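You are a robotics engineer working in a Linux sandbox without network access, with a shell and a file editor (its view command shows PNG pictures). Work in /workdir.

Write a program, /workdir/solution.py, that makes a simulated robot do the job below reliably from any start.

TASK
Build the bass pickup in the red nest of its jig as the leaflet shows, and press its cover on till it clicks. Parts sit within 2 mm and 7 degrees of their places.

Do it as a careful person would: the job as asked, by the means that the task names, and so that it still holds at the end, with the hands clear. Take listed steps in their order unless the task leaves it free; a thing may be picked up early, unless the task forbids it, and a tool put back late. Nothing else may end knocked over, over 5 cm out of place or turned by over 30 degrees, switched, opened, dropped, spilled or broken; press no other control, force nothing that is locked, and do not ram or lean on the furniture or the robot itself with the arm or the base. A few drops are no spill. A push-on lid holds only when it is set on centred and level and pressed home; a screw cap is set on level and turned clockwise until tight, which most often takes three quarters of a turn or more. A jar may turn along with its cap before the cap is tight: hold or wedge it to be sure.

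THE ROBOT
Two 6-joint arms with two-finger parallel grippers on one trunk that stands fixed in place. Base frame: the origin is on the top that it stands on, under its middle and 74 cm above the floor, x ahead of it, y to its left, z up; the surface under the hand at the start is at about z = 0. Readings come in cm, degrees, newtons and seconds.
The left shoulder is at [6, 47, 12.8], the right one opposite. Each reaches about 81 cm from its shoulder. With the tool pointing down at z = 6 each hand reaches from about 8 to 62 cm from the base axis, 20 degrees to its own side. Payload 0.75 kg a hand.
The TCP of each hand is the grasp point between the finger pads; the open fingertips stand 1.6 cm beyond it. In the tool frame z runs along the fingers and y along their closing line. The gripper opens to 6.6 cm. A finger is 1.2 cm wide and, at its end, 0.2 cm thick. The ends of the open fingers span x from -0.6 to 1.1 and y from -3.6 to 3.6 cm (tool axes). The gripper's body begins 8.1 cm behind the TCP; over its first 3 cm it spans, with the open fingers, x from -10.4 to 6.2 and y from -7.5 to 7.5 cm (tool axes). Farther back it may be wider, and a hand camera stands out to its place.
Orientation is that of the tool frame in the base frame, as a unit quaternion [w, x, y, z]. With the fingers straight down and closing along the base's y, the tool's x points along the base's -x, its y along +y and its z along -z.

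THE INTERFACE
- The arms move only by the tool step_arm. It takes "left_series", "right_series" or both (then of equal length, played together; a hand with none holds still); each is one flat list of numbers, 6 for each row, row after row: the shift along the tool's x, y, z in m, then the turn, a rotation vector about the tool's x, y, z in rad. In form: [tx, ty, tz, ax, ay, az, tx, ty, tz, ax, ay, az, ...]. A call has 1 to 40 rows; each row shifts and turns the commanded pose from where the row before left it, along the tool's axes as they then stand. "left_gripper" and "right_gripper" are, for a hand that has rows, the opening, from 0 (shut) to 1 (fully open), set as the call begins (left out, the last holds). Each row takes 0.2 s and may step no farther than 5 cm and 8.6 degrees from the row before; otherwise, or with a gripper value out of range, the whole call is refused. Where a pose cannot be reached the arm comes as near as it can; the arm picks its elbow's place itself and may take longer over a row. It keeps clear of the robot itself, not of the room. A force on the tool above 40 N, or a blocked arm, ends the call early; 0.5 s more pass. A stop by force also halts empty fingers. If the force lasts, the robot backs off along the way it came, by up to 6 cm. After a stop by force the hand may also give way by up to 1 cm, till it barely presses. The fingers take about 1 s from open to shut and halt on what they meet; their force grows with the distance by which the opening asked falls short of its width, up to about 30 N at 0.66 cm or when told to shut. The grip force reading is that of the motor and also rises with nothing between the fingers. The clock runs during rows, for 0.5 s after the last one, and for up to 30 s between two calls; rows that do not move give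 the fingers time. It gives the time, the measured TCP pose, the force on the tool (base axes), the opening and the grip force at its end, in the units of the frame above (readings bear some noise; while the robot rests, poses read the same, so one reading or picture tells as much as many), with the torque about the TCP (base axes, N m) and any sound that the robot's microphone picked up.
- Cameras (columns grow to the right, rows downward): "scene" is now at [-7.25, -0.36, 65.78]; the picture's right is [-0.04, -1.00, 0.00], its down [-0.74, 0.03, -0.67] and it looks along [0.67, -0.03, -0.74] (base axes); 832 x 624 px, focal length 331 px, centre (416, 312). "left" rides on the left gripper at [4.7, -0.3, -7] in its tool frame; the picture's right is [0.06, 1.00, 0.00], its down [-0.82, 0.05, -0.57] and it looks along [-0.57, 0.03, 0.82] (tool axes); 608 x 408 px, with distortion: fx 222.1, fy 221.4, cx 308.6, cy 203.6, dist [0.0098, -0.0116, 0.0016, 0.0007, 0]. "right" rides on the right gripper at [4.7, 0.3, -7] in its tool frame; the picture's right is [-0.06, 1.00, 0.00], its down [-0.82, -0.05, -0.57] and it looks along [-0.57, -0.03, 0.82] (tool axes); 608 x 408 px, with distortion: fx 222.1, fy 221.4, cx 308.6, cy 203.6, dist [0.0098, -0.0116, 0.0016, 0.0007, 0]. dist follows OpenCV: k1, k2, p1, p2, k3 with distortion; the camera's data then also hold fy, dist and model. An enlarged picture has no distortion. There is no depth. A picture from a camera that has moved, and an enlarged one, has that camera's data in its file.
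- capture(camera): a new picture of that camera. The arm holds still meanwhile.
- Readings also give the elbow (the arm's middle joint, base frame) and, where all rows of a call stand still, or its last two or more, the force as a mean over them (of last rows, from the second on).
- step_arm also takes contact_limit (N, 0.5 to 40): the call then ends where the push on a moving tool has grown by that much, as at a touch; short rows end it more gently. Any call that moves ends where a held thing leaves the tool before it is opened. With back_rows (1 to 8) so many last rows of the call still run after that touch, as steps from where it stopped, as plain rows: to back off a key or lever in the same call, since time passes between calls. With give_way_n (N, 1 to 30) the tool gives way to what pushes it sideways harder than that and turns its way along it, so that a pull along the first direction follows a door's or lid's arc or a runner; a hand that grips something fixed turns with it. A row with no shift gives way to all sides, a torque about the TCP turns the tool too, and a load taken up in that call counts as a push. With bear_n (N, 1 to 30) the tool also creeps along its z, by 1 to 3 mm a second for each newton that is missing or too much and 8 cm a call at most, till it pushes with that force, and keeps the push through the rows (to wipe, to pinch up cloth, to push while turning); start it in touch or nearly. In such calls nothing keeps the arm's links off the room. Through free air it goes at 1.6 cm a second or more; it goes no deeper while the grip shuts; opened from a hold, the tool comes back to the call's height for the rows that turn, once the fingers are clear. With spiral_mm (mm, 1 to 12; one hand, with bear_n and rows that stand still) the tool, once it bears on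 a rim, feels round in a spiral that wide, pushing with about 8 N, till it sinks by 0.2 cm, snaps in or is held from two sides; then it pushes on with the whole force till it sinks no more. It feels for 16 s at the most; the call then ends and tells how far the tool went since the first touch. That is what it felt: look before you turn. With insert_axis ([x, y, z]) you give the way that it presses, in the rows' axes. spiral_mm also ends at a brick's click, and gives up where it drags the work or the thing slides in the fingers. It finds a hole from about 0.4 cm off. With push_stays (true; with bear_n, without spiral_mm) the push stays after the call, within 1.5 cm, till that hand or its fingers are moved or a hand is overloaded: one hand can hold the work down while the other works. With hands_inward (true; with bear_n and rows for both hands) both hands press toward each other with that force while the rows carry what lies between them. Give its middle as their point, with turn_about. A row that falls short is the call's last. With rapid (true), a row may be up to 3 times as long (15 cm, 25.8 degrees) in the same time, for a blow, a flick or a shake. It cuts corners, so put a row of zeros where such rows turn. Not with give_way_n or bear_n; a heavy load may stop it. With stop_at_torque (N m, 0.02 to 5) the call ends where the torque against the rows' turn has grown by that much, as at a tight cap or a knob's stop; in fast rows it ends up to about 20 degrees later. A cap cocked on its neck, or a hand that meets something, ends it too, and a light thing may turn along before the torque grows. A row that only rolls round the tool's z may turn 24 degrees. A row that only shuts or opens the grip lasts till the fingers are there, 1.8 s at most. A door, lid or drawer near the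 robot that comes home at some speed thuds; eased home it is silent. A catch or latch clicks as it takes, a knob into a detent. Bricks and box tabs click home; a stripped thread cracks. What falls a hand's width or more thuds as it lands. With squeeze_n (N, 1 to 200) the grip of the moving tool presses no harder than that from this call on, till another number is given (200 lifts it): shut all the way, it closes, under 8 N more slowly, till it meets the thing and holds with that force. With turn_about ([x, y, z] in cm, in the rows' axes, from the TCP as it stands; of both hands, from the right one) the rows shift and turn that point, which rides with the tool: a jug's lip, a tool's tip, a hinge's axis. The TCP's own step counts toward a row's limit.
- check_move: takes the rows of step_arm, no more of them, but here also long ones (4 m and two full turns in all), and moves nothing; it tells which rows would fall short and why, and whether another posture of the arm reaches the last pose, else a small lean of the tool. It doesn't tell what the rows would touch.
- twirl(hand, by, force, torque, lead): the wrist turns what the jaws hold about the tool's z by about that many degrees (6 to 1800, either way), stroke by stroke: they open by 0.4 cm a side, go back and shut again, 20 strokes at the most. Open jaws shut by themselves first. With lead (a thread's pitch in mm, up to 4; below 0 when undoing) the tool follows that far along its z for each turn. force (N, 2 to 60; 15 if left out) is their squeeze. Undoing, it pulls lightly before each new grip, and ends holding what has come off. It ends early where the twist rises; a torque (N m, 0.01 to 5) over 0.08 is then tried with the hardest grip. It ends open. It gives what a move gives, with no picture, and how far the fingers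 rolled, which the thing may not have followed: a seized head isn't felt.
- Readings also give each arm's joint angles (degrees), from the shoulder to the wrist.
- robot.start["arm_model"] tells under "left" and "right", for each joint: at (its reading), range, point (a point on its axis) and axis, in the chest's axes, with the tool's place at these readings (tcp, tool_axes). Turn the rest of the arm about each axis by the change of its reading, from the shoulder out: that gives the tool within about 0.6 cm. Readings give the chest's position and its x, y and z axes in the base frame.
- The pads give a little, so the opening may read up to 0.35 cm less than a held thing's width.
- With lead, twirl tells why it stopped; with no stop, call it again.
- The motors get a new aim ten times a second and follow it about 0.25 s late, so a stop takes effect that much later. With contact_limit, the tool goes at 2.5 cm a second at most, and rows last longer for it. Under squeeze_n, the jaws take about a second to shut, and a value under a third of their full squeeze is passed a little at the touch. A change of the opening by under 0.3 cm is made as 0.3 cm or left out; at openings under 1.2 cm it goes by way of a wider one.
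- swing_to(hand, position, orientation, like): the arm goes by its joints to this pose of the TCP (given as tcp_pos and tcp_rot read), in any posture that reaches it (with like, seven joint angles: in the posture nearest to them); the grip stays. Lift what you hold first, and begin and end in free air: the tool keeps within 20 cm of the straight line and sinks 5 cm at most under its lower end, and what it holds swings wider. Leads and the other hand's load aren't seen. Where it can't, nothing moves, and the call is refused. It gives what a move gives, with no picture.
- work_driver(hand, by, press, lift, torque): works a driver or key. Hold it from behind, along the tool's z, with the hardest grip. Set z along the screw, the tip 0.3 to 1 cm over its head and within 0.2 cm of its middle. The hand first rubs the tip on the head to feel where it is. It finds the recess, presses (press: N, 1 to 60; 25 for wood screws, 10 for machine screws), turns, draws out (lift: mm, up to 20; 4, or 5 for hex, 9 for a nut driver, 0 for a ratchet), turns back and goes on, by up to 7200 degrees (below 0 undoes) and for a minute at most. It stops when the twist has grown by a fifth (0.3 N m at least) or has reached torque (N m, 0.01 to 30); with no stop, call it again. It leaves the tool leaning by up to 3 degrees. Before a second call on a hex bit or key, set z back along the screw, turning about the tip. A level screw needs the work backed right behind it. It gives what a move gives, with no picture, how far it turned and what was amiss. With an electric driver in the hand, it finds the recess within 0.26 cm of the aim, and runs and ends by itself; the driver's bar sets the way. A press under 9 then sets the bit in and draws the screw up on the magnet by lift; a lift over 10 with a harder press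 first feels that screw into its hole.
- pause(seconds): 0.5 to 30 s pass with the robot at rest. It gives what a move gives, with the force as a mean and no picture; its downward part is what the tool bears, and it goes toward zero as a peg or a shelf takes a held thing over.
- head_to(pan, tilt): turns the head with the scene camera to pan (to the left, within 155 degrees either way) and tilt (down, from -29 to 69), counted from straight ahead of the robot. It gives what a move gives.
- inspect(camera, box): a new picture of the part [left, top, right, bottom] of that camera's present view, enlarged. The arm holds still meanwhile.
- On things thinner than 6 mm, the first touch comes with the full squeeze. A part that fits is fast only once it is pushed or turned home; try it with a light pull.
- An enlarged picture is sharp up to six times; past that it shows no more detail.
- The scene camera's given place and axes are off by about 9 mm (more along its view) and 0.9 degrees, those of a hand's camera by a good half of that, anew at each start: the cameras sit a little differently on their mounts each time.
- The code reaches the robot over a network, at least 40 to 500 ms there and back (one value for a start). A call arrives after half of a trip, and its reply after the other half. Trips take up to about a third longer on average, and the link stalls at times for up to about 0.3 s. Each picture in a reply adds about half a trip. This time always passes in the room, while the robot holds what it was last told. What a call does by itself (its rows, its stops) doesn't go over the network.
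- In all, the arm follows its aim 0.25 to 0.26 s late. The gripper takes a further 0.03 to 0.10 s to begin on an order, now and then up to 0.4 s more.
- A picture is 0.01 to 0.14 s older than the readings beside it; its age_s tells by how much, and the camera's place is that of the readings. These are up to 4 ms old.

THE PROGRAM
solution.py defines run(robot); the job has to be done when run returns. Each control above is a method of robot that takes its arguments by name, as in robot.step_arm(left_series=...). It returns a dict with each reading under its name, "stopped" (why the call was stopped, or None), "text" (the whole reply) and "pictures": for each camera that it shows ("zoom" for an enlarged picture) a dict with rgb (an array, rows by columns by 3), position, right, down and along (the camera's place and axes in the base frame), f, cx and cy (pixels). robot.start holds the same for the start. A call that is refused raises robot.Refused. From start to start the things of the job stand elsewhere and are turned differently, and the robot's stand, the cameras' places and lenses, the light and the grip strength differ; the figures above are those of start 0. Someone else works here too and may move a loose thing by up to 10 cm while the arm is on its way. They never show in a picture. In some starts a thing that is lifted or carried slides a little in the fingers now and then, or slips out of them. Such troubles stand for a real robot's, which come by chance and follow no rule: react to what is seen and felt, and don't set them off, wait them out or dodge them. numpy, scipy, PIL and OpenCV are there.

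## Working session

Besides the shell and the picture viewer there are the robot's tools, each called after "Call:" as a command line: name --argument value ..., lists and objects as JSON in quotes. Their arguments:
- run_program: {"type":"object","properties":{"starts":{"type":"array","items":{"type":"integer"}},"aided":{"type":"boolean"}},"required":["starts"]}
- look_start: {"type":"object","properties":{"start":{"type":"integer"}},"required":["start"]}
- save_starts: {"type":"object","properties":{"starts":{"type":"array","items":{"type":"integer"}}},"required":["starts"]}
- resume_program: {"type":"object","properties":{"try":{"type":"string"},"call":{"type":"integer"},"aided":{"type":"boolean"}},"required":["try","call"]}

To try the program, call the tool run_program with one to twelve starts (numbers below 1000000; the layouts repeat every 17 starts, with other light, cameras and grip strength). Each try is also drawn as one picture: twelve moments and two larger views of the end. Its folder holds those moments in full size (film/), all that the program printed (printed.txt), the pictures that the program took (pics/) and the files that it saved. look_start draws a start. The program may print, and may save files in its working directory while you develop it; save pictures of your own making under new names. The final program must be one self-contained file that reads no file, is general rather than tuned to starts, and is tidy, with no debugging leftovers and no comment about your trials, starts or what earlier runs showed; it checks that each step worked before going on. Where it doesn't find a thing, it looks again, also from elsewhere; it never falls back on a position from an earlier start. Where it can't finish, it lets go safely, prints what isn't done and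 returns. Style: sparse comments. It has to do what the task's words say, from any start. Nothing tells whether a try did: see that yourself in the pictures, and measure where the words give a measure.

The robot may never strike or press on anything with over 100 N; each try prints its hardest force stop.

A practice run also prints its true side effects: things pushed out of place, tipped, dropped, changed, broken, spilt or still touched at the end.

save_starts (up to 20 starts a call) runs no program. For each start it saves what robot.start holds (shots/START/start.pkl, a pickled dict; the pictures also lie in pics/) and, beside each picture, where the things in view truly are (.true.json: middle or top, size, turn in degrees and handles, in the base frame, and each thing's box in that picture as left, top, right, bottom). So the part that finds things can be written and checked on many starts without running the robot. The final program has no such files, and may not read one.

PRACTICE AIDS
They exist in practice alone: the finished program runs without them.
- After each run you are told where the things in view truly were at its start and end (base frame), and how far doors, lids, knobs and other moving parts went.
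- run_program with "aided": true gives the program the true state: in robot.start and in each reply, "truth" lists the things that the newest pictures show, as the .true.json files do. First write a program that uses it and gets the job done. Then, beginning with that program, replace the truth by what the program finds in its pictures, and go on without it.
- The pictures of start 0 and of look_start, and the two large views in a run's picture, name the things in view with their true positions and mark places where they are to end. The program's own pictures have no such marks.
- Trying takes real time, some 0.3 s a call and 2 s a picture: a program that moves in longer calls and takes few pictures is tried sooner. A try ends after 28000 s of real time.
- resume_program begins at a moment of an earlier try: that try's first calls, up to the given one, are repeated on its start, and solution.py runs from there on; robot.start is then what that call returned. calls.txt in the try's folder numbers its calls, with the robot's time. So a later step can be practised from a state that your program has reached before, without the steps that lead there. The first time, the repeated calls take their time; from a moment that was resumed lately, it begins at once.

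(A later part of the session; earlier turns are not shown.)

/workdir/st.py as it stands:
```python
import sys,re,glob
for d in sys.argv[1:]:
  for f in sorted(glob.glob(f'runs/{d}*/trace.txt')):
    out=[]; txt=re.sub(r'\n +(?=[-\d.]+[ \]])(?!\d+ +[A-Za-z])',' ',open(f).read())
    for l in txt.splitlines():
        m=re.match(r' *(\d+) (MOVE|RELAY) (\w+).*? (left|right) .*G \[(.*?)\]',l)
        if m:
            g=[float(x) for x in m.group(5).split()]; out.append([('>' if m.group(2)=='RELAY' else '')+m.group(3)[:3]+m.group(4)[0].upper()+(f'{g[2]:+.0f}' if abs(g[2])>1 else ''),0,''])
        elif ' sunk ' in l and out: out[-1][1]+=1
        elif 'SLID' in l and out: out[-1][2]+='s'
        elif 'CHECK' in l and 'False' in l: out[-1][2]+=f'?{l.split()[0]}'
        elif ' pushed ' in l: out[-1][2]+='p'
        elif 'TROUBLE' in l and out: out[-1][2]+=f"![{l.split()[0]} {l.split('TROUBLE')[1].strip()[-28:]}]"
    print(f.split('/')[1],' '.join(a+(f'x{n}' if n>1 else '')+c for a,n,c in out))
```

```bash
cd /workdir; python3 st.py 029; cut -c1-220 runs/029_start310/trace.txt | tail -n 120
```

```text
029_start301 basL magL spaL spaL coiL coiL polL polL polR-16 polR-16 polR-16 polR-16 polR-16 polR-25 polR polR polR-8 polR-16x2 polR-16x2 covR-8p
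029_start302 basL magR-8 spaR-8 spaR-8 coiL coiL polL-8 polL polL polL polR polR-8 polL-16 polR-16 covR-8p
029_start305 >polL basL magL spaL >spaR spaL coiL coiL polL polL polL polL polL polL polL-16 >polR polL covL-16p
029_start307 basL+8 magL-8 spaRx3 spaRx2 coiL-8 coiR-25 polR polR polR polL-8 polR polR polR-8 polR-8 covRp
029_start308 >polL basL magL spaL >spaR spaL coiL coiL![243 not get down beside the coil] coiL+8 polL-8 polL polL polL-8 polR-8 polR-8 polR-16 polL-16 covR-8pp
029_start309 basL magL magL spaL spaR+16 coiL coiL polL-8 polL polR-16 polR-25 polR-8 polR-8 polR-16 polR-16 covR-8p
029_start310 >polL basL magL![95 e magnet is not where it was] magLs![118  slid too far in the fingers]?132 magL spaL![191 pose is now the measured one]?196?196 spaR-25 >spaR-35![239 e spacer is not where it was]![249  get the spacer to its place]![311  get the spacer to its place] >spaL-35![321 e spacer is not where it was] >spaL-35![331 e spacer is not where it was] spaL-20![390 t get down beside the spacer]![399  get the spacer to its place] spaL-12![410 e spacer is not where it was]
029_start311 basL magL spaR-8 spaR-16 coiL coiL polL-8x2 polL polL polL polL polL polR-16 >polL-45 polL covR-8p
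 311  sight spacer 0.78 186 14.70 [-0.21  7.81  3.67 -2.23 -1.09 20.05]
 311  sight spacer 0.80 186 8.81 [ 1.45  7.7   4.87 -1.83  1.5  20.35]
 311 TROUBLE there is no way to get the spacer to its place
 319 found rack 1 of 1 [28.  -6.9  0.   0.9]
 319 found cover 1 of 1 [19.1  5.1 -0.   0.9]
 319 found coil 2 of 2 [37.3 44.5 -0.   0.9] [42.1 13.9 -0.   0.9]
 319 found rest 1 of 1 [25.8 29.  -0.1  0.6]
 319 found spacer 1 of 1 [58.7 45.6  0.2  0.8]
 319 found pole piece 8 of 8 [ 48.3 -10.    0.    0.8] [43.7 28.3  0.   0.7] [ 42.7 -20.6   0.    0.7] [38.5 -3.6  0.   0.7] [ 26.7 -20.3   0.    0.7] [ 18.5 -13.    0.    0.7] [29.  36.6  0.   0.6] [21.6 -0.2 -0.   0.5]
 319 RELAY spacer left 7.30 [58.7 45.5  0.2] [19.5 18. ] G [ -0.    0.8 -35.   84.5] 6.60
 319  travel 0.63 3 22.18
 321  sight spacer 0.03 177 0.29 [ 0.11 -0.2   0.37 -0.04 -0.1  -0.03]
 321  sight spacer 0.41 177 22.36 [ -4.93  -9.44  13.01   1.92  -9.22 -10.81]
 321  sight spacer 0.43 187 27.17 [  0.15 -23.31   1.45  -0.23  -0.49 -24.21]
 321  sight spacer 0.41 183 33.65 [ -2.67 -26.79   1.29  -0.41  -0.38 -24.42]
 321 TROUBLE the spacer is not where it was
 329 found rack 1 of 1 [28.  -6.9  0.   0.9]
 329 found cover 1 of 1 [19.1  5.1 -0.   0.9]
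 329 found coil 2 of 2 [37.3 44.5 -0.   0.9] [42.1 13.9 -0.   0.9]
 329 found rest 1 of 1 [25.8 29.  -0.1  0.6]
 329 found spacer 1 of 1 [58.7 45.6  0.2  0.8]
 329 found pole piece 8 of 8 [ 48.3 -10.    0.    0.8] [43.8 28.3  0.   0.7] [ 42.7 -20.6   0.    0.7] [38.5 -3.6  0.   0.7] [ 26.7 -20.3   0.    0.7] [ 18.5 -13.    0.    0.7] [29.  36.6  0.   0.6] [21.6 -0.3 -0.   0.5]
 329 RELAY spacer left 8.30 [58.7 45.5  0.2] [19.5 18. ] G [ -0.    0.8 -35.   84.5] 6.60
 329  travel 0.63 3 22.03
 331  sight spacer 0.02 177 0.01 [-0.06 -0.06  0.03 -0.04  0.04  0.01]
 331  sight spacer 0.10 178 16.06 [-2.5  -8.59 12.12  1.39 -7.61 -7.76]
 331  sight spacer 0.44 187 27.05 [ -1.47 -22.72   1.58  -0.52  -0.71 -23.9 ]
 331  sight spacer 0.40 187 33.21 [  1.61 -26.91   1.2   -0.3   -0.17 -24.67]
 331 TROUBLE the spacer is not where it was
 339 found rack 1 of 1 [28.  -6.9  0.   0.9]
 339 found cover 1 of 1 [19.1  5.1 -0.   0.9]
 339 found coil 2 of 2 [37.3 44.5 -0.   0.9] [42.1 13.9 -0.   0.9]
 339 found rest 1 of 1 [25.8 29.  -0.1  0.6]
 339 found spacer 0 of 1
 339 found pole piece 8 of 8 [ 48.3 -10.    0.    0.8] [43.8 28.3  0.   0.7] [ 42.7 -20.6   0.    0.7] [38.5 -3.6  0.   0.7] [ 26.7 -20.3   0.    0.7] [ 18.5 -13.    0.    0.7] [29.  36.6  0.   0.6] [21.6 -0.3 -0.   0.5]
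 339 rummage spacer [-0.98  4.12  0.21  0.8 ] [ 24.47 -31.89   0.36   0.74] [ 0.2  -4.04  0.05  0.71]
 339  travel 0.63 3 22.13
 344 rummage spacer [26.58 31.43  0.26  1.  ] [26.58 31.58  0.26  1.  ] [26.6  31.62  0.4   1.  ]
 344 SUSPECT spacer [26.58 31.43  0.26] 1.72 0.63 TRUE pole piece [1.58, 5.59, 0.9] tilt 0
 344  travel 0.63 3 13.82
 346  sight spacer 0.45 157 20.92 [ -0.33 -15.58   1.56  -2.47 -14.76   1.75]
 346  sight spacer 0.88 66 10.18 [ -7.83 -20.62  -6.69  -4.86   1.13   0.73]
 346  sight spacer 0.28 147 1.94 [-2.78 -6.45  0.03 -0.   -0.08  1.89]
 346  sight spacer 0.21 158 6.78 [  0.17 -11.01   0.01   0.1   -1.54   1.97]
 346 SUSPECT spacer [24.57 31.51  0.96] 1.57 0.70 TRUE pole piece [4.05, 5.94, 0.14] tilt 0
 346  travel 0.63 3 6.30
 348  sight spacer 0.55 149 7.96 [ 7.01 10.34 -4.2  -5.09 -1.5   1.88]
 348  sight spacer 0.57 161 5.99 [ 8.11 10.   -7.78 -5.19 -3.37  1.98]
 348  sight spacer 0.42 118 11.34 [ 1.12 17.06 -0.06 -0.16  0.01  1.85]
 348  sight spacer 0.50 143 10.16 [ 5.71  9.91  0.17  2.41 -0.09  1.82]
 348  travel 0.63 3 7.19
 353 rummage spacer [49.67 20.59  0.26  1.  ] [49.52 20.6   0.26  1.  ] [49.51 19.69  0.26  1.  ]
 353 SUSPECT spacer [48.76 16.7   0.06] 0.52 inf TRUE wound coil [-7.39, -2.32, 0.15] tilt 0
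 353 SUSPECT spacer [ 30.99 -27.15   0.61] 0.44 0.70 TRUE pole piece [-4.49, 7.44, 0.08] tilt 0
 354  travel 0.63 3 21.93
 356  sight spacer 0.06 171 1.41 [-2.01  5.1   0.68  0.71  1.91 -3.22]
 356  sight spacer 0.08 174 4.82 [  1.22   1.79   1.1    1.16   5.32 -15.1 ]
 356  sight spacer 0.11 179 4.78 [  3.3   -0.64   0.07  -0.     0.06 -24.85]
 356  sight spacer 0.07 177 0.14 [ 1.55  0.19 -0.18 -0.03 -0.04 -0.83]
 356 SUSPECT spacer [ 26.42 -26.84   0.93] 1.27 0.71 TRUE short finger brace [6.63, 0.59, -0.46] tilt 0
 356  travel 0.63 3 6.95
 358  sight spacer 0.12 171 6.55 [-7.88 -7.77  0.15  2.19  2.36 -9.69]
 358  sight spacer 0.13 171 4.52 [-7.96 -7.87  0.81  4.32  4.33 -8.92]
 358  sight spacer 0.11 119 7.28 [ -5.13   4.73  -0.1    0.08   0.12 -27.67]
 358  sight spacer 0.10 179 4.42 [ -2.82   1.22  -0.04   0.06   0.01 -24.05]
 358 SUSPECT spacer [ 28.79 -26.95   0.75] 0.38 0.72 TRUE long finger brace [-4.43, 0.61, -0.57] tilt 0
 358  travel 0.63 3 7.08
 360  sight spacer 0.07 172 3.47 [-10.     1.08  -0.55   1.08  -0.82  -4.67]
 360  sight spacer 0.10 128 6.93 [-11.97  -2.88   0.64   1.69  -3.97  15.33]
 360  sight spacer 0.07 178 1.89 [-4.79 -2.97  0.21  0.12 -0.07 -9.31]
 360  sight spacer 0.07 176 0.76 [-2.66 -0.56  0.18  0.09 -0.04 -7.84]
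 360 SUSPECT spacer [ 45.   -30.05  -0.2 ] 0.05 0.63 TRUE pole piece [-2.59, 9.93, 0.85] tilt 0
 360  travel 0.95 3 9.50
 362  sight spacer 0.47 123 8.46 [  9.89  -8.7   -0.72  -0.17   1.31 -11.33]
 362  sight spacer 0.50 120 5.94 [  9.92 -11.59  -0.15   0.04   1.32 -11.34]
 362  sight spacer 0.45 122 6.14 [ 10.    -5.75  -0.18  -0.05   0.26 -11.42]
 362  sight spacer 0.48 179 4.79 [  2.66  -5.74  -0.09   0.06   1.64 -11.4 ]
 363  travel 0.63 3 21.84
 368 rummage spacer [48.72  5.31  0.47  0.84] [48.79 11.61  0.67  0.83] [48.81  5.01  0.37  0.82]
 368 SUSPECT spacer [48.36  9.63  0.12] 0.11 5.98 TRUE wound coil [-6.73, 4.82, 0.03] tilt 0
 368  travel 1.30 3 20.03
 370  sight spacer 0.80 124 8.82 [10.41 -0.66 -1.14 -0.51  8.91 -5.26]
 370  sight spacer 0.92 124 22.10 [  8.52   3.37 -23.05  -2.1    8.43  -5.38]
 370 MOVE spacer left 11.66 [49.4  9.6  0. ] [36.3 12.5] G [ -0.    0.6 -19.5  88. ] 6.60
 370  travel 1.30 3 13.00
 372  sight spacer 0.87 108 1.44 [-0.17 -0.43 -1.02 -1.54 -0.06  0.23]
 372  sight spacer 0.90 111 0.99 [-0.13  0.63 -1.09 -3.35 -2.31  0.19]
 374  sight spacer 0.89 123 11.81 [ 0.14 -0.24 -4.26 -1.76  0.92  0.29]
 377   trim 3 [-0.23 -0.05 -1.32 -0.58 -0.28 -0.24]
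 378   sink 0.70 0.38 [ 0.16 -1.33]
 379   sink 0.70 0.11 [-0.06 -1.47]
 380   sink 0.70 0.17 [ 0.67 -1.2 ]
 390   trim 9 [-1.13  0.51 -1.76 -0.77 -1.79 -0.22]
 390  at grasp [ 1.13 -0.51  1.76  0.77  1.79  0.22]
 390 TROUBLE the fingers do not get down beside the spacer
 399 found rack 1 of 1 [28.  -6.9  0.   0.9]
 399 found cover 1 of 1 [19.   5.1 -0.   0.9]
 399 found coil 2 of 2 [37.3 44.5 -0.   0.9] [42.1 13.9 -0.   0.9]
 399 found rest 1 of 1 [25.8 29.1 -0.1  0.6]
 399 found spacer 0 of 1
 399 found pole piece 8 of 8 [ 48.3 -10.    0.    0.8] [43.7 28.3  0.   0.7] [ 42.7 -20.6   0.    0.7] [38.5 -3.6  0.   0.7] [ 26.7 -20.3   0.    0.7] [ 18.5 -13.    0.    0.6] [29.  36.6  0.   0.6] [21.6 -0.3 -0.   0.5]
 399 TROUBLE there is no way to get the spacer to its place
 406 found rack 1 of 1 [28.  -6.9  0.   0.9]
 406 found cover 1 of 1 [19.   5.1 -0.   0.9]
 406 found coil 2 of 2 [37.3 44.5 -0.   0.9] [42.1 13.9 -0.   0.9]
 406 found rest 1 of 1 [25.8 29.1 -0.1  0.6]
 406 found spacer 0 of 1
 406 found pole piece 8 of 8 [ 48.3 -10.    0.    0.8] [43.7 28.3  0.   0.7] [ 42.7 -20.6   0.    0.7] [38.5 -3.6  0.   0.7] [ 26.7 -20.3   0.    0.7] [29.  36.6  0.   0.6] [ 18.5 -13.    0.    0.6] [21.6 -0.2 -0.   0.5]
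 406 rummage spacer [-0.56  4.13  0.24  0.8 ] [49.79  6.61  0.55  0.76] [49.68  5.99  0.65  0.74]
 406 SUSPECT spacer [49.52  5.92 -0.2 ] 0.12 3.29 TRUE wound coil [-7.97, 8.47, 0.35] tilt 0
 406  travel 1.30 3 21.84
 408  sight spacer 0.88 168 17.97 [  6.75  -1.67   0.22   0.59 -16.28   1.63]
 408  sight spacer 0.88 168 9.20 [  6.74   2.17   0.58   0.88 -16.27   1.67]
 408 MOVE spacer left 10.66 [50.2  5.8 -0.2] [36.3 12.6] G [ -0.    0.6 -12.5  88.9] 6.60
 408  travel 1.30 3 13.00
 410  sight spacer 0.38 166 0.96 [ 0.59 -0.17 -0.14  0.51 -0.02  0.16]
 410  sight spacer 0.75 119 3.15 [0.13 6.52 2.33 1.1  4.37 0.19]
 410  sight spacer 0.48 110 6.57 [ 0.06  4.31  2.1   0.7  -0.07 -0.01]
 410  sight spacer 0.71 166 2.52 [-7.26 -0.3   0.02  0.02  0.75  0.19]
 410 TROUBLE the spacer is not where it was
```

View /workdir/runs/029_start310/film.png

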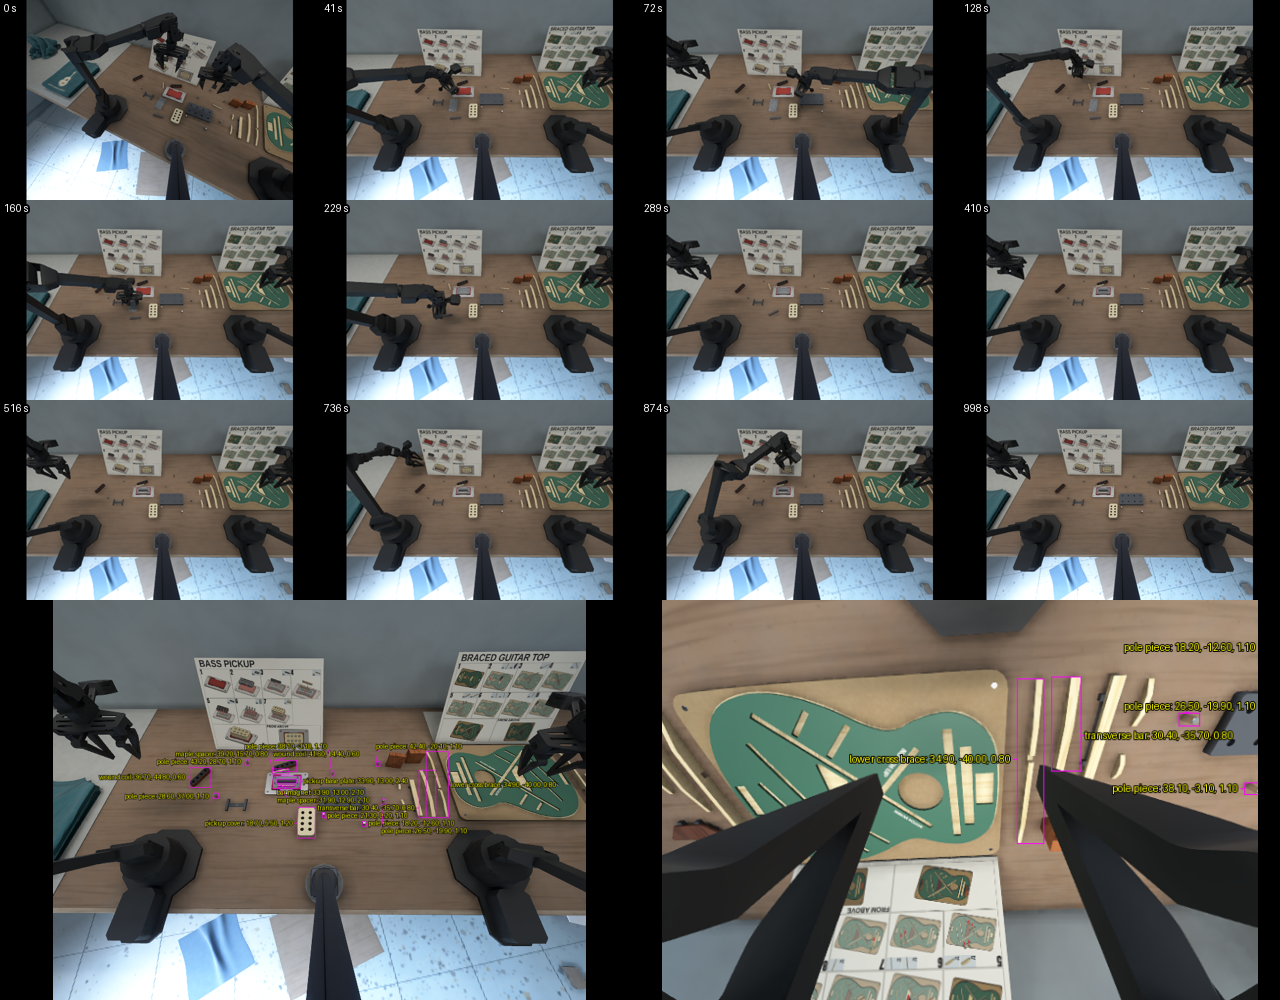

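```bash
cd /workdir; cut -c1-200 runs/029_start310/trace.txt | awk '$1>=178 && $1<=311' | grep -v "found \(rack\|cover\|coil\|rest\|pole\)" | head -120; ls runs/029_start310/pics | awk -F_ '$1>=190' | head -100 | tr '\n' ' '
```

```text
 178   sink 0.70 0.64 [ 0.59 -0.2 ]
 179   sink 0.40 0.33 [ 0.75 -0.21]
 180   sink 0.08 0.01 [ 0.78 -0.19]
 181   sink 0.13 0.21 [0.04 0.17]
 188   trim 7 [-0.18 -0.12 -0.26 -0.74 -0.32  0.04]
 188  at grasp [ 0.18  0.12  0.26  0.74  0.32 -0.04]
 189  gripped 0.41 17.10 [-0.47 -0.    0.1   0.72  0.52 -0.04]
 190  travel 0.63 3 6.30
 191 TROUBLE stopped in row 17 (left hand): the held thing left the tool; the commanded pose is now the measured one
 194  travel 0.63 3 21.99
 196  sight jig 0.88 513 0.58 [ 0.03  0.27 -0.09  0.14 -0.16 -0.01]
 196   measure spacer 0.37 178 2.60 [ 0.18 -0.7   0.01 -0.02 -0.   -0.02]
 196   measure spacer 0.90 124 9.76 [ 0.16  2.26 -1.87 -7.78 -0.92  0.4 ]
 196 CHECK spacer False 0.37 0.90 0.90 -0.11 TRUE bar magnet [1.6, 0.36, 0.03] tilt 0
 196   measure spacer 0.60 126 3.00 [-0.28 -0.72  0.02  0.01  0.    0.02]
 196   measure spacer 0.92 117 9.44 [ 0.09  1.22 -2.43 -8.35 -0.18  0.14]
 196 CHECK spacer False 0.60 0.80 0.92 -0.20 TRUE bar magnet [-2.38, 0.37, 0.01] tilt 0
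 204 found spacer 1 of 2 [ 36.7 -17.1  -0.1   0.9]
 204 SUSPECT spacer [ 36.44 -46.04   0.02] 1.57 0.90 TRUE lower cross brace [-1.54, 6.49, 0.78] tilt 0
 204  travel 0.63 3 22.22
 206  sight spacer 0.73 179 4.70 [-5.1  11.58  0.2   0.47  0.06  0.32]
 206  sight spacer 0.74 179 3.02 [-5.62 11.53  1.91  1.16  1.4   0.34]
 206 MOVE spacer right 3.25 [ 36.7 -17.   -0. ] [32.3 12.6] G [ -1.9   0.6 -24.9   0. ] 1.50
 206  travel 0.95 3 9.50
 208  sight spacer 0.95 123 6.22 [ 0.14  0.21 -0.53 -0.06 -1.74  0.13]
 208  sight spacer 0.94 124 0.45 [ 0.28  0.12 -0.86 -1.08 -2.37  0.09]
 210  sight spacer 0.93 119 13.75 [ 0.07  0.05 -0.39 -0.31 -1.95  0.  ]
 213   trim 3 [ 0.05 -0.46  0.3   0.61 -0.47 -0.01]
 214   sink 0.70 0.71 [-0.05  0.52]
 215   sink 0.27 0.19 [0.05 0.18]
 216   sink 0.09 0.02 [-0.12  0.42]
 217   sink 0.07 0.01 [-0.21  0.13]
 218   sink 0.11 -0.04 [-0.23  0.11]
 224   trim 6 [-0.2   0.1   0.53  1.16 -1.04  0.03]
 224  at grasp [ 0.2  -0.1  -0.53 -1.16  1.04 -0.03]
 225  gripped 0.41 16.90 [-0.06  0.4  -0.53 -1.    1.2  -0.05]
 226  travel 0.63 3 6.30
 228   in hand 0.74 88 [ 0.01  0.18  0.01  0.54 -0.02 -0.17] | 0.93 93 [-0.21 -5.57  0.73]  TRUE maple spacer [-0.42, 0.36, -0.01] tilt 1
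 228  sight jig 0.88 256 2.17 [-0.48  0.42 -0.13 -0.01  0.16  0.19]
 228   measure base plate 0.71 353 0.07 [ 0.21 -0.2   0.01 -0.   -0.01  0.01]
 230   in hand 0.77 88 [ 0.06  0.11 -0.01  0.5  -0.04 -0.18] | 0.95 93 [-0.31 -4.77  0.44]  TRUE maple spacer [-0.41, 0.36, 0.02] tilt 0
 230  sight jig 0.89 222 0.40 [-0.05  0.11 -0.22  0.11  0.15  0.01]
 230   measure base plate 0.74 405 0.21 [ 0.21 -0.19  0.04 -0.01 -0.01  0.02]
 231   trim 1 [-0.21  0.14 -0.37 -0.13 -0.13  0.03]
 232   sink 0.35 0.49 [-0.32 -0.61]
 233   sink 0.05 0.01 [-0.38 -0.5 ]
 233  sunk spacer 0.04 0.00 [-0.38 -0.5   0.42 -0.25  0.44  0.08]
 235  travel 0.63 3 6.30
 237  sight jig 0.80 425 6.78 [ 0.32 -0.3  -1.51 -0.14 -0.03  0.05]
 237   measure base plate 0.75 473 1.51 [-0.23 -0.12  0.06 -0.02 -0.01  0.19]
 237   measure spacer 0.94 124 1.84 [-0.46  0.38 -0.    0.01 -0.01 -0.13]
 237   measure spacer 0.96 123 0.52 [-0.48  0.76  0.24  1.13  0.05 -0.17]
 237 CHECK spacer True 0.94 0.09 0.96 0.03 TRUE maple spacer [-0.47, 0.37, 0.14] tilt 0
 237 RELAY spacer right 7.44 [ 35.9 -44.9   0.3] [15. 21.] G [ -0.    0.8 -35.   84.5] 6.60
 237  travel 0.63 3 6.53
 239  sight spacer 0.38 177 1.47 [-0.05  0.22 -0.66  0.51  0.24  0.02]
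 239  sight spacer 0.50 177 11.00 [ 2.85  1.21  5.73 11.04 -3.22  4.83]
 239  sight spacer 0.38 177 1.19 [-1.61 -2.31  0.41  0.86  0.25  0.32]
 239  sight spacer 0.44 177 5.26 [ 4.45 -5.55 -0.74  1.71 -0.47  0.77]
 239 TROUBLE the spacer is not where it was
 247 found spacer 0 of 1
 247 rummage spacer [-0.56  4.14  0.25  0.8 ] [ 24.42 -31.9    0.3    0.74] [ 36.25 -45.8    0.34   0.71]
 247 SUSPECT spacer [-0.56  4.14  0.25] 1.62 10.86 TRUE pickup cover [19.26, 1.81, 0.97] tilt 0
 247 SUSPECT spacer [ 24.42 -31.9    0.3 ] 1.47 0.64 TRUE pole piece [2.06, 11.56, 0.75] tilt 0
 247  travel 0.63 3 22.17
 249  sight spacer 0.60 130 3.23 [-0.89 -9.79 -0.95  2.16  0.69  2.75]
 249  sight spacer 0.73 179 2.28 [-0.96 -9.47 -2.82  2.92  2.18  2.88]
 249  sight spacer 0.43 167 3.03 [ 0.34 -8.53  0.32 -0.29  0.07  2.19]
 249  sight spacer 0.55 179 4.33 [-2.6  -0.93 -0.23 -2.1  -0.39  2.03]
 249 TROUBLE there is no way to get the spacer to its place
 257 found spacer 0 of 1
 257 rummage spacer [-0.55  4.13  0.29  0.79] [-0.09  3.08  0.05  0.77] [ 24.45 -31.9    0.3    0.74]
 257 SUSPECT spacer [-0.05 -4.04  0.03] 0.10 11.97 TRUE pole piece [18.24, -8.61, 0.62] tilt 0
 257 SUSPECT spacer [ 25.91 -30.06   0.52] 1.45 0.66 TRUE pole piece [0.62, 10.61, 0.52] tilt 0
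 257  travel 0.63 3 22.30
 259  sight spacer 0.70 187 11.71 [  3.07 -11.63   1.92  10.58   0.23   3.72]
 259  sight spacer 0.71 187 6.94 [  2.61 -11.84   4.82  10.63   0.18   3.7 ]
 259 SUSPECT spacer [ 5.18 -0.31  0.21] 0.10 10.44 TRUE pickup cover [13.56, 5.84, 0.55] tilt 0
 260  travel 0.63 3 22.06
 265 rummage spacer [26.48 25.98  0.27  1.  ] [26.47 25.67  0.26  1.  ] [26.48 25.83  0.26  1.  ]
 265 SUSPECT spacer [26.48 25.98  0.27] 1.72 0.62 TRUE pole piece [1.67, 11.04, 0.9] tilt 0
 265  travel 0.63 3 13.78
 267  sight spacer 0.31 146 9.48 [-13.16   4.47   1.55   1.18  -7.83   1.9 ]
 267  sight spacer 0.47 146 20.98 [  0.65  24.95   1.62   0.09 -18.52   1.83]
 267  sight spacer 0.16 145 0.46 [-2.42  2.41 -0.09  0.    0.06  0.64]
 267  sight spacer 0.15 122 2.88 [-7.04  4.55 -0.04  0.02 -0.    5.27]
 267 SUSPECT spacer [24.35 25.5   0.27] 0.14 0.68 TRUE pole piece [4.18, 11.5, 0.39] tilt 0
 267  travel 0.63 3 6.30
 269  sight spacer 0.35 140 5.33 [ 4.04 12.72 -0.51 -2.57 -0.28  1.3 ]
 269  sight spacer 0.45 115 3.66 [ 6.   12.63  0.14 -3.81  0.69  1.34]
 269  sight spacer 0.31 158 7.48 [ 5.96 12.48 -0.03 -0.23 -0.04  2.15]
 269  sight spacer 0.49 132 13.08 [ 8.84  5.23  0.18  3.21 -0.    2.03]
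 269 SUSPECT spacer [38.88 15.07  1.32] 1.20 0.75 TRUE maple spacer [-0.07, 0.49, -0.68] tilt 109
 269  travel 0.63 3 6.89
 271  sight spacer 0.55 160 10.15 [ 3.73  4.93 -0.41 -0.17 12.02 -1.52]
 271  sight spacer 0.70 179 34.43 [  3.15   0.71  -3.15 -16.87  28.09   3.48]
 271  sight spacer 0.40 166 0.60 [ 2.73  0.53 -0.35  0.32 -0.25  0.08]
 271  sight spacer 0.52 140 6.10 [ 2.87  0.56 -1.81  0.12  1.27  0.43]
 271 SUSPECT spacer [48.39  3.24  0.89] 1.45 3.99 TRUE pole piece [-10.72, -6.43, 0.16] tilt 0
 271  travel 0.63 3 7.64
 273  sight spacer 0.50 188 12.78 [  4.48  10.82   0.06   0.4   -7.16 -14.49]
 273  sight spacer 0.57 187 25.79 [  9.72  21.26 -20.2   -4.4    2.62 -12.21]
 273  sight spacer 0.69 181 3.33 [  3.03   4.15   0.41   0.22  -0.32 -16.85]
 273  sight spacer 0.42 179 10.44 [  6.36   8.71  -0.41  -0.25  -2.09 -16.85]
 273 SUSPECT spacer [27.85  2.8   3.59] 0.42 1.01 TRUE pole piece [-6.45, -2.76, -2.9] tilt 0
 273  travel 0.63 3 10.02
 275  sight spacer 0.30 178 9.38 [ -7.25 -14.53  -1.44   4.34  -0.41  -5.55]
 275  sight spacer 0.31 178 5.62 [ -6.67 -14.54  -2.99   4.68  -0.26  -5.52]
 275  sight spacer 0.52 124 10.76 [ -3.64 -15.98  -0.27  -0.17   0.12  -6.61]
 275  sight spacer 0.68 179 8.02 [ -1.59 -13.98  -0.08  -0.28   0.11  -6.6 ]
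 275 SUSPECT spacer [28.4  1.4  0.5] 0.21 0.71 TRUE pole piece [-7.18, -1.26, 0.16] tilt 0
 275  travel 0.63 3 9.74
 277  sight spacer 0.44 124 2.10 [-1.87 -2.45  1.38  0.48 -3.83  5.02]
 277  sight spacer 0.44 123 0.97 [-3.32 -1.94 -1.95  1.67  1.09  5.35]
 277  sight spacer 0.47 114 0.34 [-1.54 -1.08 -0.08  0.2   0.13  4.58]
 277  sight spacer 0.85 51 2.54 [-1.59 -7.73 -0.05  0.    0.01  4.55]
 277  travel 0.63 3 7.18
 282 SUSPECT spacer [38.42 17.32  0.47] 1.57 0.65 TRUE maple spacer [0.35, -1.77, 0.33] tilt 109
 282  travel 0.63 3 13.99
 284  sight spacer 0.55 104 6.81 [  5.61 -12.5    0.84  -0.4    0.36  -0.76]
190_zoom.json 190_zoom.png 205_zoom.json 205_zoom.png 207_zoom.json 207_zoom.png 209_zoom.json 209_zoom.png 231_zoom.json 231_zoom.png 234_zoom.json 234_zoom.png 235_zoom.json 235_zoom.png 236_zoom.json 236_zoom.png 237_zoom.json 237_zoom.png 238_zoom.json 238_zoom.png 239_zoom.json 239_zoom.png 242_zoom.json 242_zoom.png 244_zoom.json 244_zoom.png 246_zoom.json 246_zoom.png 265_zoom.json 265_zoom.png 267_zoom.json 267_zoom.png 275_zoom.json 275_zoom.png 277_zoom.json 277_zoom.png 281_zoom.json 281_zoom.png 282_zoom.json 282_zoom.png 283_zoom.json 283_zoom.png 284_zoom.json 284_zoom.png 285_zoom.json 285_zoom.png 286_zoom.json 286_zoom.png 288_zoom.json 288_zoom.png 292_zoom.json 292_zoom.png 293_zoom.json 293_zoom.png 294_zoom.json 294_zoom.png 295_zoom.json 295_zoom.png 296_zoom.json 296_zoom.png 297_zoom.json 297_zoom.png 299_zoom.json 299_zoom.png 303_zoom.json 303_zoom.png 304_zoom.json 304_zoom.png 305_zoom.json 305_zoom.png 306_zoom.json 306_zoom.png 308_zoom.json 308_zoom.png 310_zoom.json 310_zoom.png 312_zoom.json 312_zoom.png 314_zoom.json 314_zoom.png 317_zoom.json 317_zoom.png 319_zoom.json 319_zoom.png 321_zoom.json 321_zoom.png 322_zoom.json 322_zoom.png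 323_zoom.json 323_zoom.png 324_zoom.json 324_zoom.png 326_zoom.json 326_zoom.png 330_zoom.json 330_zoom.png 332_zoom.json 332_zoom.png 334_zoom.json 334_zoom.png 
```

```bash
cd /workdir; sed -n 1,388p src/j_bench.py
```

```text
# ---------------------------------------------------------------- keeping track of the table

CARRY_HEIGHT = 6.3
LOOKOUTS = ((22, 14, 180), (22, -14, 180), (39, 22, 180), (39, -22, 180),
            (32, 4, 90), (32, -4, -90), (30, 28, 90), (30, -28, -90))
COIL_FLOOR = GROOVE_FLOOR + BAR_HEIGHT
SNUG = spread(0.045, 0.01, 0.1, 0.5)


class Seat:
    """Where a part belongs on its carrier, from how high above that the way is tight, and how far it may slide in
    by itself. Once the part is there, found is its pose on the jig."""

    def __init__(self, shape, carrier, U, entry, slide=0.0):
        self.shape, self.carrier, self.ideal, self.entry = shape, carrier, U, entry
        self.drops = np.arange(0, slide + 0.01, 0.05)
        self.found = None

    def place(self):
        return self.ideal if self.carrier is None else self.carrier.found @ self.ideal

    def rests_on(self, other):
        return self is other or self.carrier is not None and self.carrier.rests_on(other)


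def leaflet():
    """The seats, step by step."""
    base = Seat(BASE, None, flat(0, 0, NEST_FLOOR), NEST_TOP - NEST_FLOOR)
    bars = [Seat(shape, base, flat(0, y, GROOVE_FLOOR), BASE_TOP - GROOVE_FLOOR)
            for shape, y in ((MAGNET, 0), (SPACER, SIDE_GROOVE), (SPACER, -SIDE_GROOVE))]
    coils = [Seat(COIL, base, flat(0, ROW * y, COIL_FLOOR), PIN_TOP - COIL_FLOOR, 0.5) for y in SIDES]
    depth = COIL_FLOOR + COIL_HEIGHT - BASE_TOP
    poles = [Seat(POLE, coil, flat(x, 0, BASE_TOP - COIL_FLOOR), depth, 1.2) for coil in coils for x in HOLES]
    return [[base], bars[:1], bars[1:], coils, poles, [Seat(COVER, base, flat(0, 0, FLANGE), 2.25)]]


def corners(shape, T):
    return carry(T, shape.size * np.array(list(itertools.product((-0.5, 0.5), (-0.5, 0.5), (0, 1)))))


def at_height(H, z):
    return lifted(H, max(0, z - H[2, 3]))


def facing(arm, T):
    """The turn of a hand over T that leaves its wrist untwisted."""
    x, y, _ = arm.chain.shoulder - T[:3, 3]
    return np.arctan2(y, x)


def square_to(arm, T, turn):
    """An upright hand at T, turned by this or the opposite angle against it."""
    return flat(*T[:3, 3], facing(arm, T) + wrap(yaw_of(T) + turn - facing(arm, T), np.pi))


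class Bench:
    """What the robot knows of the table, and its ways of looking at it."""

    def __init__(self, robot):
        self.robot, self.head = robot, Head()
        self.arms = [Arm(robot, side) for side in ("left", "right")]
        self.steps = leaflet()
        self.jig = self.rig = self.survey = self.given = self.lost_at = None
        self.things, self.failures, self.phantoms, self.calibrated = [], [], [], []
        self.pans = [0, 15, -15]

    def seated(self):
        return [seat for step in self.steps for seat in step if seat.found is not None]

    def vacant(self):
        return [seat for step in self.steps for seat in step if seat.found is None]

    def next_seats(self):
        """The vacant seats of the step that is due."""
        return [seat for seat in self.vacant() if any(seat in step and self.vacant()[0] in step for step in self.steps)]

    def missing(self, shape):
        wanted = [RACK, REST] + [seat.shape for seat in self.vacant()]
        return wanted.count(shape) - sum(thing.shape is shape for thing in self.things)

    def lost(self):
        return [shape for shape in (BASE, MAGNET, SPACER, COIL, POLE, COVER) if self.missing(shape) > 0]

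    def built(self, J, but=None):
        return [(JIG, J)] + [(seat.shape, J @ seat.found) for seat in self.seated() if seat is not but]

    def placed(self, but=None):
        return self.built(self.jig.T) + [(thing.shape, thing.T) for thing in self.things if thing is not but]

    def room(self, but=None):
        return Room(self.placed(but), self.survey, self.arms, self.failures)

    def nearest_arm(self, T):
        return min(self.arms, key=lambda arm: norm(arm.chain.shoulder - T[:3, 3]))

    def park(self, arm):
        side = np.sign(arm.chain.shoulder[1])
        H = flat(28 if side > 0 else 22, 50 * side, 22, np.pi)
        if norm(arm.hand()[:3, 3] - H[:3, 3]) > 6:
            hub = flat(27, 30 * side, 20, np.pi)
            arm.go(at_height(arm.hand(), 12), *([hub] if side * arm.hand()[1, 3] < 25 else []), H, pace=4.5)

    def travel(self, arm, goal, load=NO_LOAD, opening=None):
        """Takes a hand over the things to a pose above them, as low as the way is clear."""
        for other in self.arms:
            if other is not arm:
                self.park(other)
        room, start, options = self.room(), arm.hand(), []
        for height, via_hub in itertools.product((CARRY_HEIGHT, 9.5, 13), (False, True)):
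            goals = [at_height(start, height), at_height(goal, height), goal]
            if via_hub:
                goals[1:1] = [pose((27, 0.35 * arm.chain.shoulder[1], height), H[:3, :3]) for H in (start, goal)]
            cost = 0.1 * height + 0.5 * via_hub
            if cost < min([c for c, _ in options], default=np.inf):
                path = arm.route(goals[:-1])[len(arm.route(goals[:1])) - 1:]
                options.append((cost + max(room.passage(arm.hand(q), arm.width, load) for q in path), goals))
        cost, goals = min(options, key=lambda option: option[0])
        if cost > 15:
            raise Trouble("there is no clear way for the hand")
        trace(" travel", cost, len(goals), goals[0][2, 3], level=2)  #DEV
        arm.go(*goals, pace=2.5 if len(load) else 4.0, opening=opening)

    def measure_fingers(self, arm):
        """Finds where the camera sits on the hand, from the fingers at two openings."""
        T, doubt = HERE, arm.doubt[6:12, 6:12]
        for opening in (WIDEST / 2, WIDEST):
            arm.grip(opening)
            picture = self.robot.inspect(camera=arm.side, box=[194, 130, 424, 284])["pictures"]["zoom"]
            fit = locate(View(picture, arm.mount), [(finger_shape(arm.width), HERE)], T, doubt, tries=6)
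            trace("fingers", arm.side, fit.score, gap(fit.T, HERE) * [1, 1, 1, 57, 57, 57])  #DEV
            T, doubt = fit.T, np.linalg.inv(np.linalg.inv(doubt) + fit.info)
        arm.mount, arm.doubt[6:12, 6:12] = inv(T) @ arm.mount, doubt + spread(0.02, 0.02, 0.1, 0.1)

    def calibrate(self, arm):
        """Looks at the jig from several postures, which tells the errors of the arm's readings."""
        out, seen = (self.jig.T[:3, 3] - arm.chain.shoulder)[:2], 0
        for turn, height, lean in ((0, 13, 0), (55, 10, 0), (0, 8, -20), (-55, 10, 0), (-20, 7, 12), (20, 7, 0)):
            H = flat(*self.jig.T[:2, 3], height, facing(arm, self.jig.T) + turn * DEG) @ pose(R=about_y(-lean * DEG))
            H[:2, 3] += H[:2, 0] * height * np.tan((14 - lean) * DEG) - unit(out) * max(0, norm(out) - 58)
            arm.go(at_height(arm.hand(), height), H, pace=4.5)
            seen += self.sight(arm, self.jig) is not None
        trace("errors", arm.side, arm.errors[:6] * 57)  #DEV
        self.park(arm)
        if seen < 3:
            raise Trouble(f"the {arm.side} hand's camera does not show the jig")
        self.calibrated.append(arm)

    def overview(self):
        """A sharp picture of the whole table."""
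        self.robot.head_to(pan=self.pans[0], tilt=61)
        lens, tiles = self.robot.start["pictures"]["scene"], []
        size = np.array(lens["rgb"].shape[1::-1])
        for middle in itertools.product((-0.52, -0.05, 0.42), (-0.2, 0.2)):
            box = [np.clip(size / 2 + lens["f"] * (middle + side * np.array([0.297, 0.223])), 0, size) for side in SIDES]
            tiles.append(self.robot.inspect(camera="scene", box=np.ravel(box).astype(int).tolist())["pictures"]["zoom"])
        self.given, self.survey = camera_pose(tiles[0]), None
        self.survey = Survey(mosaic(tiles), self.head.camera(self.given))

    def find_jig(self):
        fit = self.survey.jig()
        if fit is None or fit.score < 0.4:
            self.pans.append(self.pans.pop(0))
            raise Trouble("the jig is not to be seen")
        self.jig = Thing(JIG, flat(*fit.T[:2, 3], 0, yaw_of(fit.T)), spread(5, 0.02, 0.05, 30))
        self.rig.add(self.head, self.given, self.survey, self.jig, fit)

    def misses(self, shape, T):
        """How often a close look has found no such thing there."""
        return sum(other is shape and norm(middle_of(shape, T) - middle) < 1.5 for other, middle in self.phantoms)

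    def is_possible(self, shape, T):
        """Whether a thing can lie at T: before the leaflets, and not inside anything."""
        inside = sunk_in(shape, T, neighbours(self.placed(), T, 6)) > 0.45
        return not inside and not self.survey.in_leaflet(middle_of(shape, T))

    def strike_known(self, survey):
        for shape, T in self.placed():
            survey.strike(shape, T)
        survey.strike_big(self.survey.in_leaflet)

    def find_parts(self):
        """Adds to the things those that are missing and that the survey shows clearly."""
        survey, sightings = self.survey, []
        survey.camera = self.head.camera(self.given)
        survey.find_leaflets()
        self.strike_known(survey)
        for shape in (RACK, BASE, COVER, COIL, REST, MAGNET, SPACER, POLE):
            if (count := self.missing(shape)) > 0:
                others = self.placed()
                fits = survey.matches(shape, count + sum(other is shape for other, _ in self.phantoms) // 2, others, 0.5)
                fits = [fit for fit in fits if self.misses(shape, fit.T) < 2 and not survey.in_leaflet(fit.T[:3, 3], 2)]
                for fit in fits[:count]:
                    self.things.append(resting(shape, fit.T, others, 0.35))
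                    sightings.append((self.things[-1], fit))
                trace("found", shape.name, len(fits), "of", count, *[np.r_[fit.T[:3, 3], fit.score].round(1) for fit in fits])  #DEV
        for thing, fit in sightings:
            self.rig.add(self.head, self.given, survey, thing, fit)
        survey.camera = self.head.camera(self.given)

    def confirm(self, shape, T):
        """Takes a close look at what may be a lost part, and adds it to the things if it is one."""
        arm, room, (x, y, z) = self.nearest_arm(T), self.room(), middle_of(shape, T)
        poses = [arm.within_reach(flat(x, y, z + height, facing(arm, T) + turn * DEG))
                 for height in (6, 9) for turn in (0, 45, -45, 90, -90)]
        costs = [room.passage(H, WIDEST) + min(arm.strain(H, 0), 3) + 0.1 * H[2, 3] for H in poses]
        trace("SUSPECT", shape.name, T[:3, 3], lean_of(T), min(costs), true_near(middle_of(shape, T)))  #DEV
        try:
            if min(costs) < 7:
                self.travel(arm, poses[np.argmin(costs)], opening=WIDEST)
                self.find(arm, resting(shape, T, self.placed(), 0.35, near=0.6), 0.53)
                return self.survey.strike(shape, self.things[-1].T)
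        except Trouble:
            pass
        self.phantoms.append((shape, middle_of(shape, T)))

    def search(self, survey):
        """Follows up whatever in a wide view may be a lost part."""
        for shape in self.lost():
            for fit in survey.suspects(shape, self.placed(), lambda spot: not self.survey.in_leaflet(spot)):
                if self.is_possible(shape, fit.T) and not self.misses(shape, fit.T):
                    self.confirm(shape, fit.T)
                if self.missing(shape) == 0:
                    break

    def look_round(self, x, y, height, yaw):
        """A wide view of a hand's camera, from high over a spot."""
        arm = self.nearest_arm(flat(x, y))
        self.travel(arm, flat(x, y, height, yaw), opening=WIDEST)
        size = np.array(arm.lens["rgb"].shape[1::-1])
        boxes = [np.r_[size * low, size * np.add(low, 0.42)] for low in itertools.product((0.1, 0.48), (0, 0.38))]
        tiles = [self.robot.inspect(camera=arm.side, box=box.astype(int).tolist())["pictures"]["zoom"] for box in boxes]
        note("tiles", side=arm.side, camera=arm.camera(arm.q), hulls=arm.finger_hulls(), placed=[(s.name, U) for s, U in self.placed()], lost=[s.name for s in self.lost()])  #DEV
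        survey = Survey(mosaic(tiles), arm.camera(arm.q), arm.finger_hulls())
        self.strike_known(survey)
        return survey

    def lookouts(self):
        """Poses to search from: over where a part left the hand, over the jig, and all over the table."""
        spots = [T for T in (self.lost_at, self.jig.T) if T is not None]
        near = [(*T[:2, 3], 14, facing(self.nearest_arm(T), T) + turn * DEG) for T in spots for turn in (45, -45)]
        far = [(x, y, 20, yaw * DEG) for x, y, yaw in LOOKOUTS]
        return near + far if self.seated() or self.lost_at is not None else far + near

    def take_stock(self, sure):
        """Takes the hands out of the way and finds anew all things but those that are sure."""
        for arm in self.arms:
            self.park(arm)
        if self.rig is None:
            for arm in self.arms:
                self.measure_fingers(arm)
            self.rig = Rig([self.head, *self.arms])
        self.overview()
        if self.jig is None:
            self.find_jig()
        for arm in self.arms:
            if arm not in self.calibrated:
                self.calibrate(arm)
        known, self.things = self.things, sure
        self.find_parts()
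        for old in known:
            middle = middle_of(old.shape, old.T)
            same = [new for new in self.things if new.shape is old.shape and norm(middle_of(new.shape, new.T) - middle) < 1]
            if same:
                same[0].relayed = old.relayed
            elif self.missing(old.shape) > 0:
                self.things.append(old)
        self.search(self.survey)
        for lookout in self.lookouts():
            if self.lost():
                with contextlib.suppress(Trouble):
                    self.search(self.look_round(*lookout))
        self.phantoms, self.lost_at = [] if self.lost() else self.phantoms, None

    def fit(self, arm, thing, view, doubt, others=()):
        near = [(shape, U) for shape, U in neighbours(self.placed(thing), thing.T, thing.shape.size[0] / 2 + 2)
                if U is not thing.T]
        fit = locate(view, [(thing.shape, HERE)], thing.T, self.rig.doubt(arm, arm.q, thing) + doubt, [*near, *others])
        trace(" sight", thing.shape.name, fit.score, fit.count, fit.surprise, gap(fit.T, thing.T) * [10, 10, 10, 57, 57, 57])  #DEV
        note("fit", shape=thing.shape.name, T=fit.T, prior=thing.T, doubt=self.rig.doubt(arm, arm.q, thing) + doubt, camera=view.camera, others=[(s.name, U) for s, U in near + list(others)], score=fit.score)  #DEV
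        return fit

    def accept(self, arm, thing, view, fit):
        T = self.rig.add(arm, arm.q, view, thing, fit)
        view.camera = arm.camera(arm.q)
        return T

    def sight(self, arm, thing, view=None, others=(), least=0.45):
        """Measures a thing with a hand's camera, and gives its pose as it is from the arm's present posture."""
        if view is None:
            off = np.sqrt(np.linalg.eigvalsh(self.rig.doubt(arm, arm.q, thing)[:3, :3])[-1])
            away = norm(thing.T[:3, 3] - arm.camera(arm.q)[:3, 3])
            view = arm.look(corners(thing.shape, thing.T), 15 + 2.5 * off / away * arm.lens["f"])
        fit = self.fit(arm, thing, view, 0, others)
        return self.accept(arm, thing, view, fit) if fit.score > least else None

    def find(self, arm, part, least=0.47):
        """Measures a part from above. If it lies otherwise than was thought, notes it anew and gives no pose."""
        shape, view = part.shape, arm.look(corners(part.shape, part.T), 35)
        self.things = [thing for thing in self.things if thing is not part]
        fit = self.fit(arm, part, view, 0)
        rivals = [self.fit(arm, part, view, spread(0.5, 0.45, 4, 5))]
        if fit.score < 0.68:
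            rivals += [self.fit(arm, Thing(shape, T, spread(0.5, 0.06, 1, 12)), view, 0)
                       for T in lies(shape, flat(*foot_of(shape, part.T), yaw_of(part.T)), view)]
        best = max([fit] + [rival for rival in rivals if rival.count > 50 and self.is_possible(shape, rival.T)],
                   key=lambda rival: rival.score)
        if best.score < max(least, SURE_SPACER * (shape is SPACER)):
            self.phantoms.append((shape, middle_of(shape, part.T)))
            raise Trouble(f"the {shape.name} is not where it was")
        as_thought = fit.score > best.score - 0.1
        self.things.append(part if as_thought else resting(shape, best.T, self.placed(), 0.2))
        T = self.accept(arm, self.things[-1], view, fit if as_thought else best)
        return T if as_thought else None

    def side_view(self, arm, height=CARRY_HEIGHT):
        """A slanting picture of the work from its long side."""
        H = square_to(arm, self.jig.T, np.pi / 2) @ pose((6, 0, height))
        self.travel(arm, H, opening=WIDEST)
        return arm.look(corners(JIG, self.jig.T), 0)

    def measure(self, view, J, seat, doubt, others=()):
        """Fits a part that is in or near its seat, given the jig's pose."""
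        prior = J @ (seat.place() if seat.found is None else seat.found)
        fit = locate(view, [(seat.shape, HERE)], prior, doubt, [*self.built(J, seat), *others])
        trace("  measure", seat.shape.name, fit.score, fit.count, fit.surprise, gap(inv(J) @ fit.T, seat.place()) * [10, 10, 10, 57, 57, 57])  #DEV
        note("fit", shape=seat.shape.name, T=fit.T, prior=prior, doubt=doubt, camera=view.camera, others=[(s.name, U) for s, U in [*self.built(J, seat), *others]], score=fit.score)  #DEV
        return fit

    def check(self, view, J, seat):
        """Notes a seat as filled if its part shows in it, all the way down. Gives the best fit of the part there."""
        snug, free = (self.measure(view, J, seat, doubt) for doubt in (SNUG, spread(0.15, 0.15 + seat.entry / 3, 3, 2)))
        through = shine_through(view, seat.shape, snug.T, self.built(J))
        rise = (corners(seat.shape, inv(J) @ free.T) - corners(seat.shape, seat.place()))[:, 2].max()
        if snug.score > max(0.52, 0.42 + through / 2) and (rise < 0.15 or snug.score > free.score - 0.03):
            self.record(seat, inv(J) @ snug.T)
        trace("CHECK", seat.shape.name, seat.found is not None, snug.score, through, free.score, rise, true_near(middle_of(seat.shape, J @ seat.place())))  #DEV
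        return free

    def review(self):
        """After a setback at the jig, sees which of the seats that are due are filled. Gives parts that lie astray there."""
        arm, astray = self.nearest_arm(self.jig.T), []
        self.park(arm)
        view = self.side_view(arm, 9)
        J = self.follow(arm, view)
        for seat in self.next_seats():
            fit, built = self.check(view, J, seat), self.built(J)
            if seat.shape is COVER:
                seat.found = None
            shown = fit.score - shine_through(view, seat.shape, fit.T, built) / 2
            if seat.found is None and shown > 0.55 and sunk_in(seat.shape, fit.T, built) < 0.15 and not astray:
                astray.append(Thing(seat.shape, fit.T, spread(0.1, 0.15, 2, 2)))
        return astray

    def record(self, seat, U):
        """Notes a seated part's pose on the jig; what it carries shifts along with it."""
        U = flat(*U[:2, 3], seat.place()[2, 3], yaw_of(U))
        if seat.found is not None:
            change = U @ inv(seat.found)
            for other in self.seated():
                if other.rests_on(seat):
                    other.found = change @ other.found
        seat.found = U

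    def follow(self, arm, view, seat=None, extra=()):
        """Measures the jig, and the parts that carry a seat, which have some play. Gives the jig's pose."""
        J = self.sight(arm, self.jig, view, extra, 0.4)
        J = self.jig.T if J is None else J
        for other in self.seated():
            if seat is not None and seat.carrier is not None and seat.carrier.rests_on(other):
                fit = self.measure(view, J, other, SNUG, extra)
                if fit.score > 0.45 and fit.count > 40:
                    self.record(other, inv(J) @ fit.T)
        return J


def resting(shape, T, others, slack, near=5.0):
    """A thing seen near T, which most likely lies flat on the table or on a fixture."""
    k = np.abs(T[2, :3]).argmax()
    middle, foot = middle_of(shape, T), foot_of(shape, T)[2]
    floors = [0] + [other.solids[0][1] for other, U in neighbours(others, T, 0.3) if other in (JIG, RACK)]
    floor = min(floors, key=lambda z: abs(z - foot))
    if abs(T[2, k]) < np.cos(2.5 * DEG) or abs(floor - foot) > slack:
        return Thing(shape, T, spread(near, 0.3, 4, 10 * near))
    R = rot(np.cross(T[:3, k] * np.sign(T[2, k]), UP)) @ T[:3, :3]
    T = pose(np.r_[middle[:2], floor + shape.size[k] / 2] - R[:, 2] * shape.size[2] / 2, R)
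    return Thing(shape, T, spread(near, 0.04, 0.7, 1 if shape is POLE and k == 2 else 10 * near))
```

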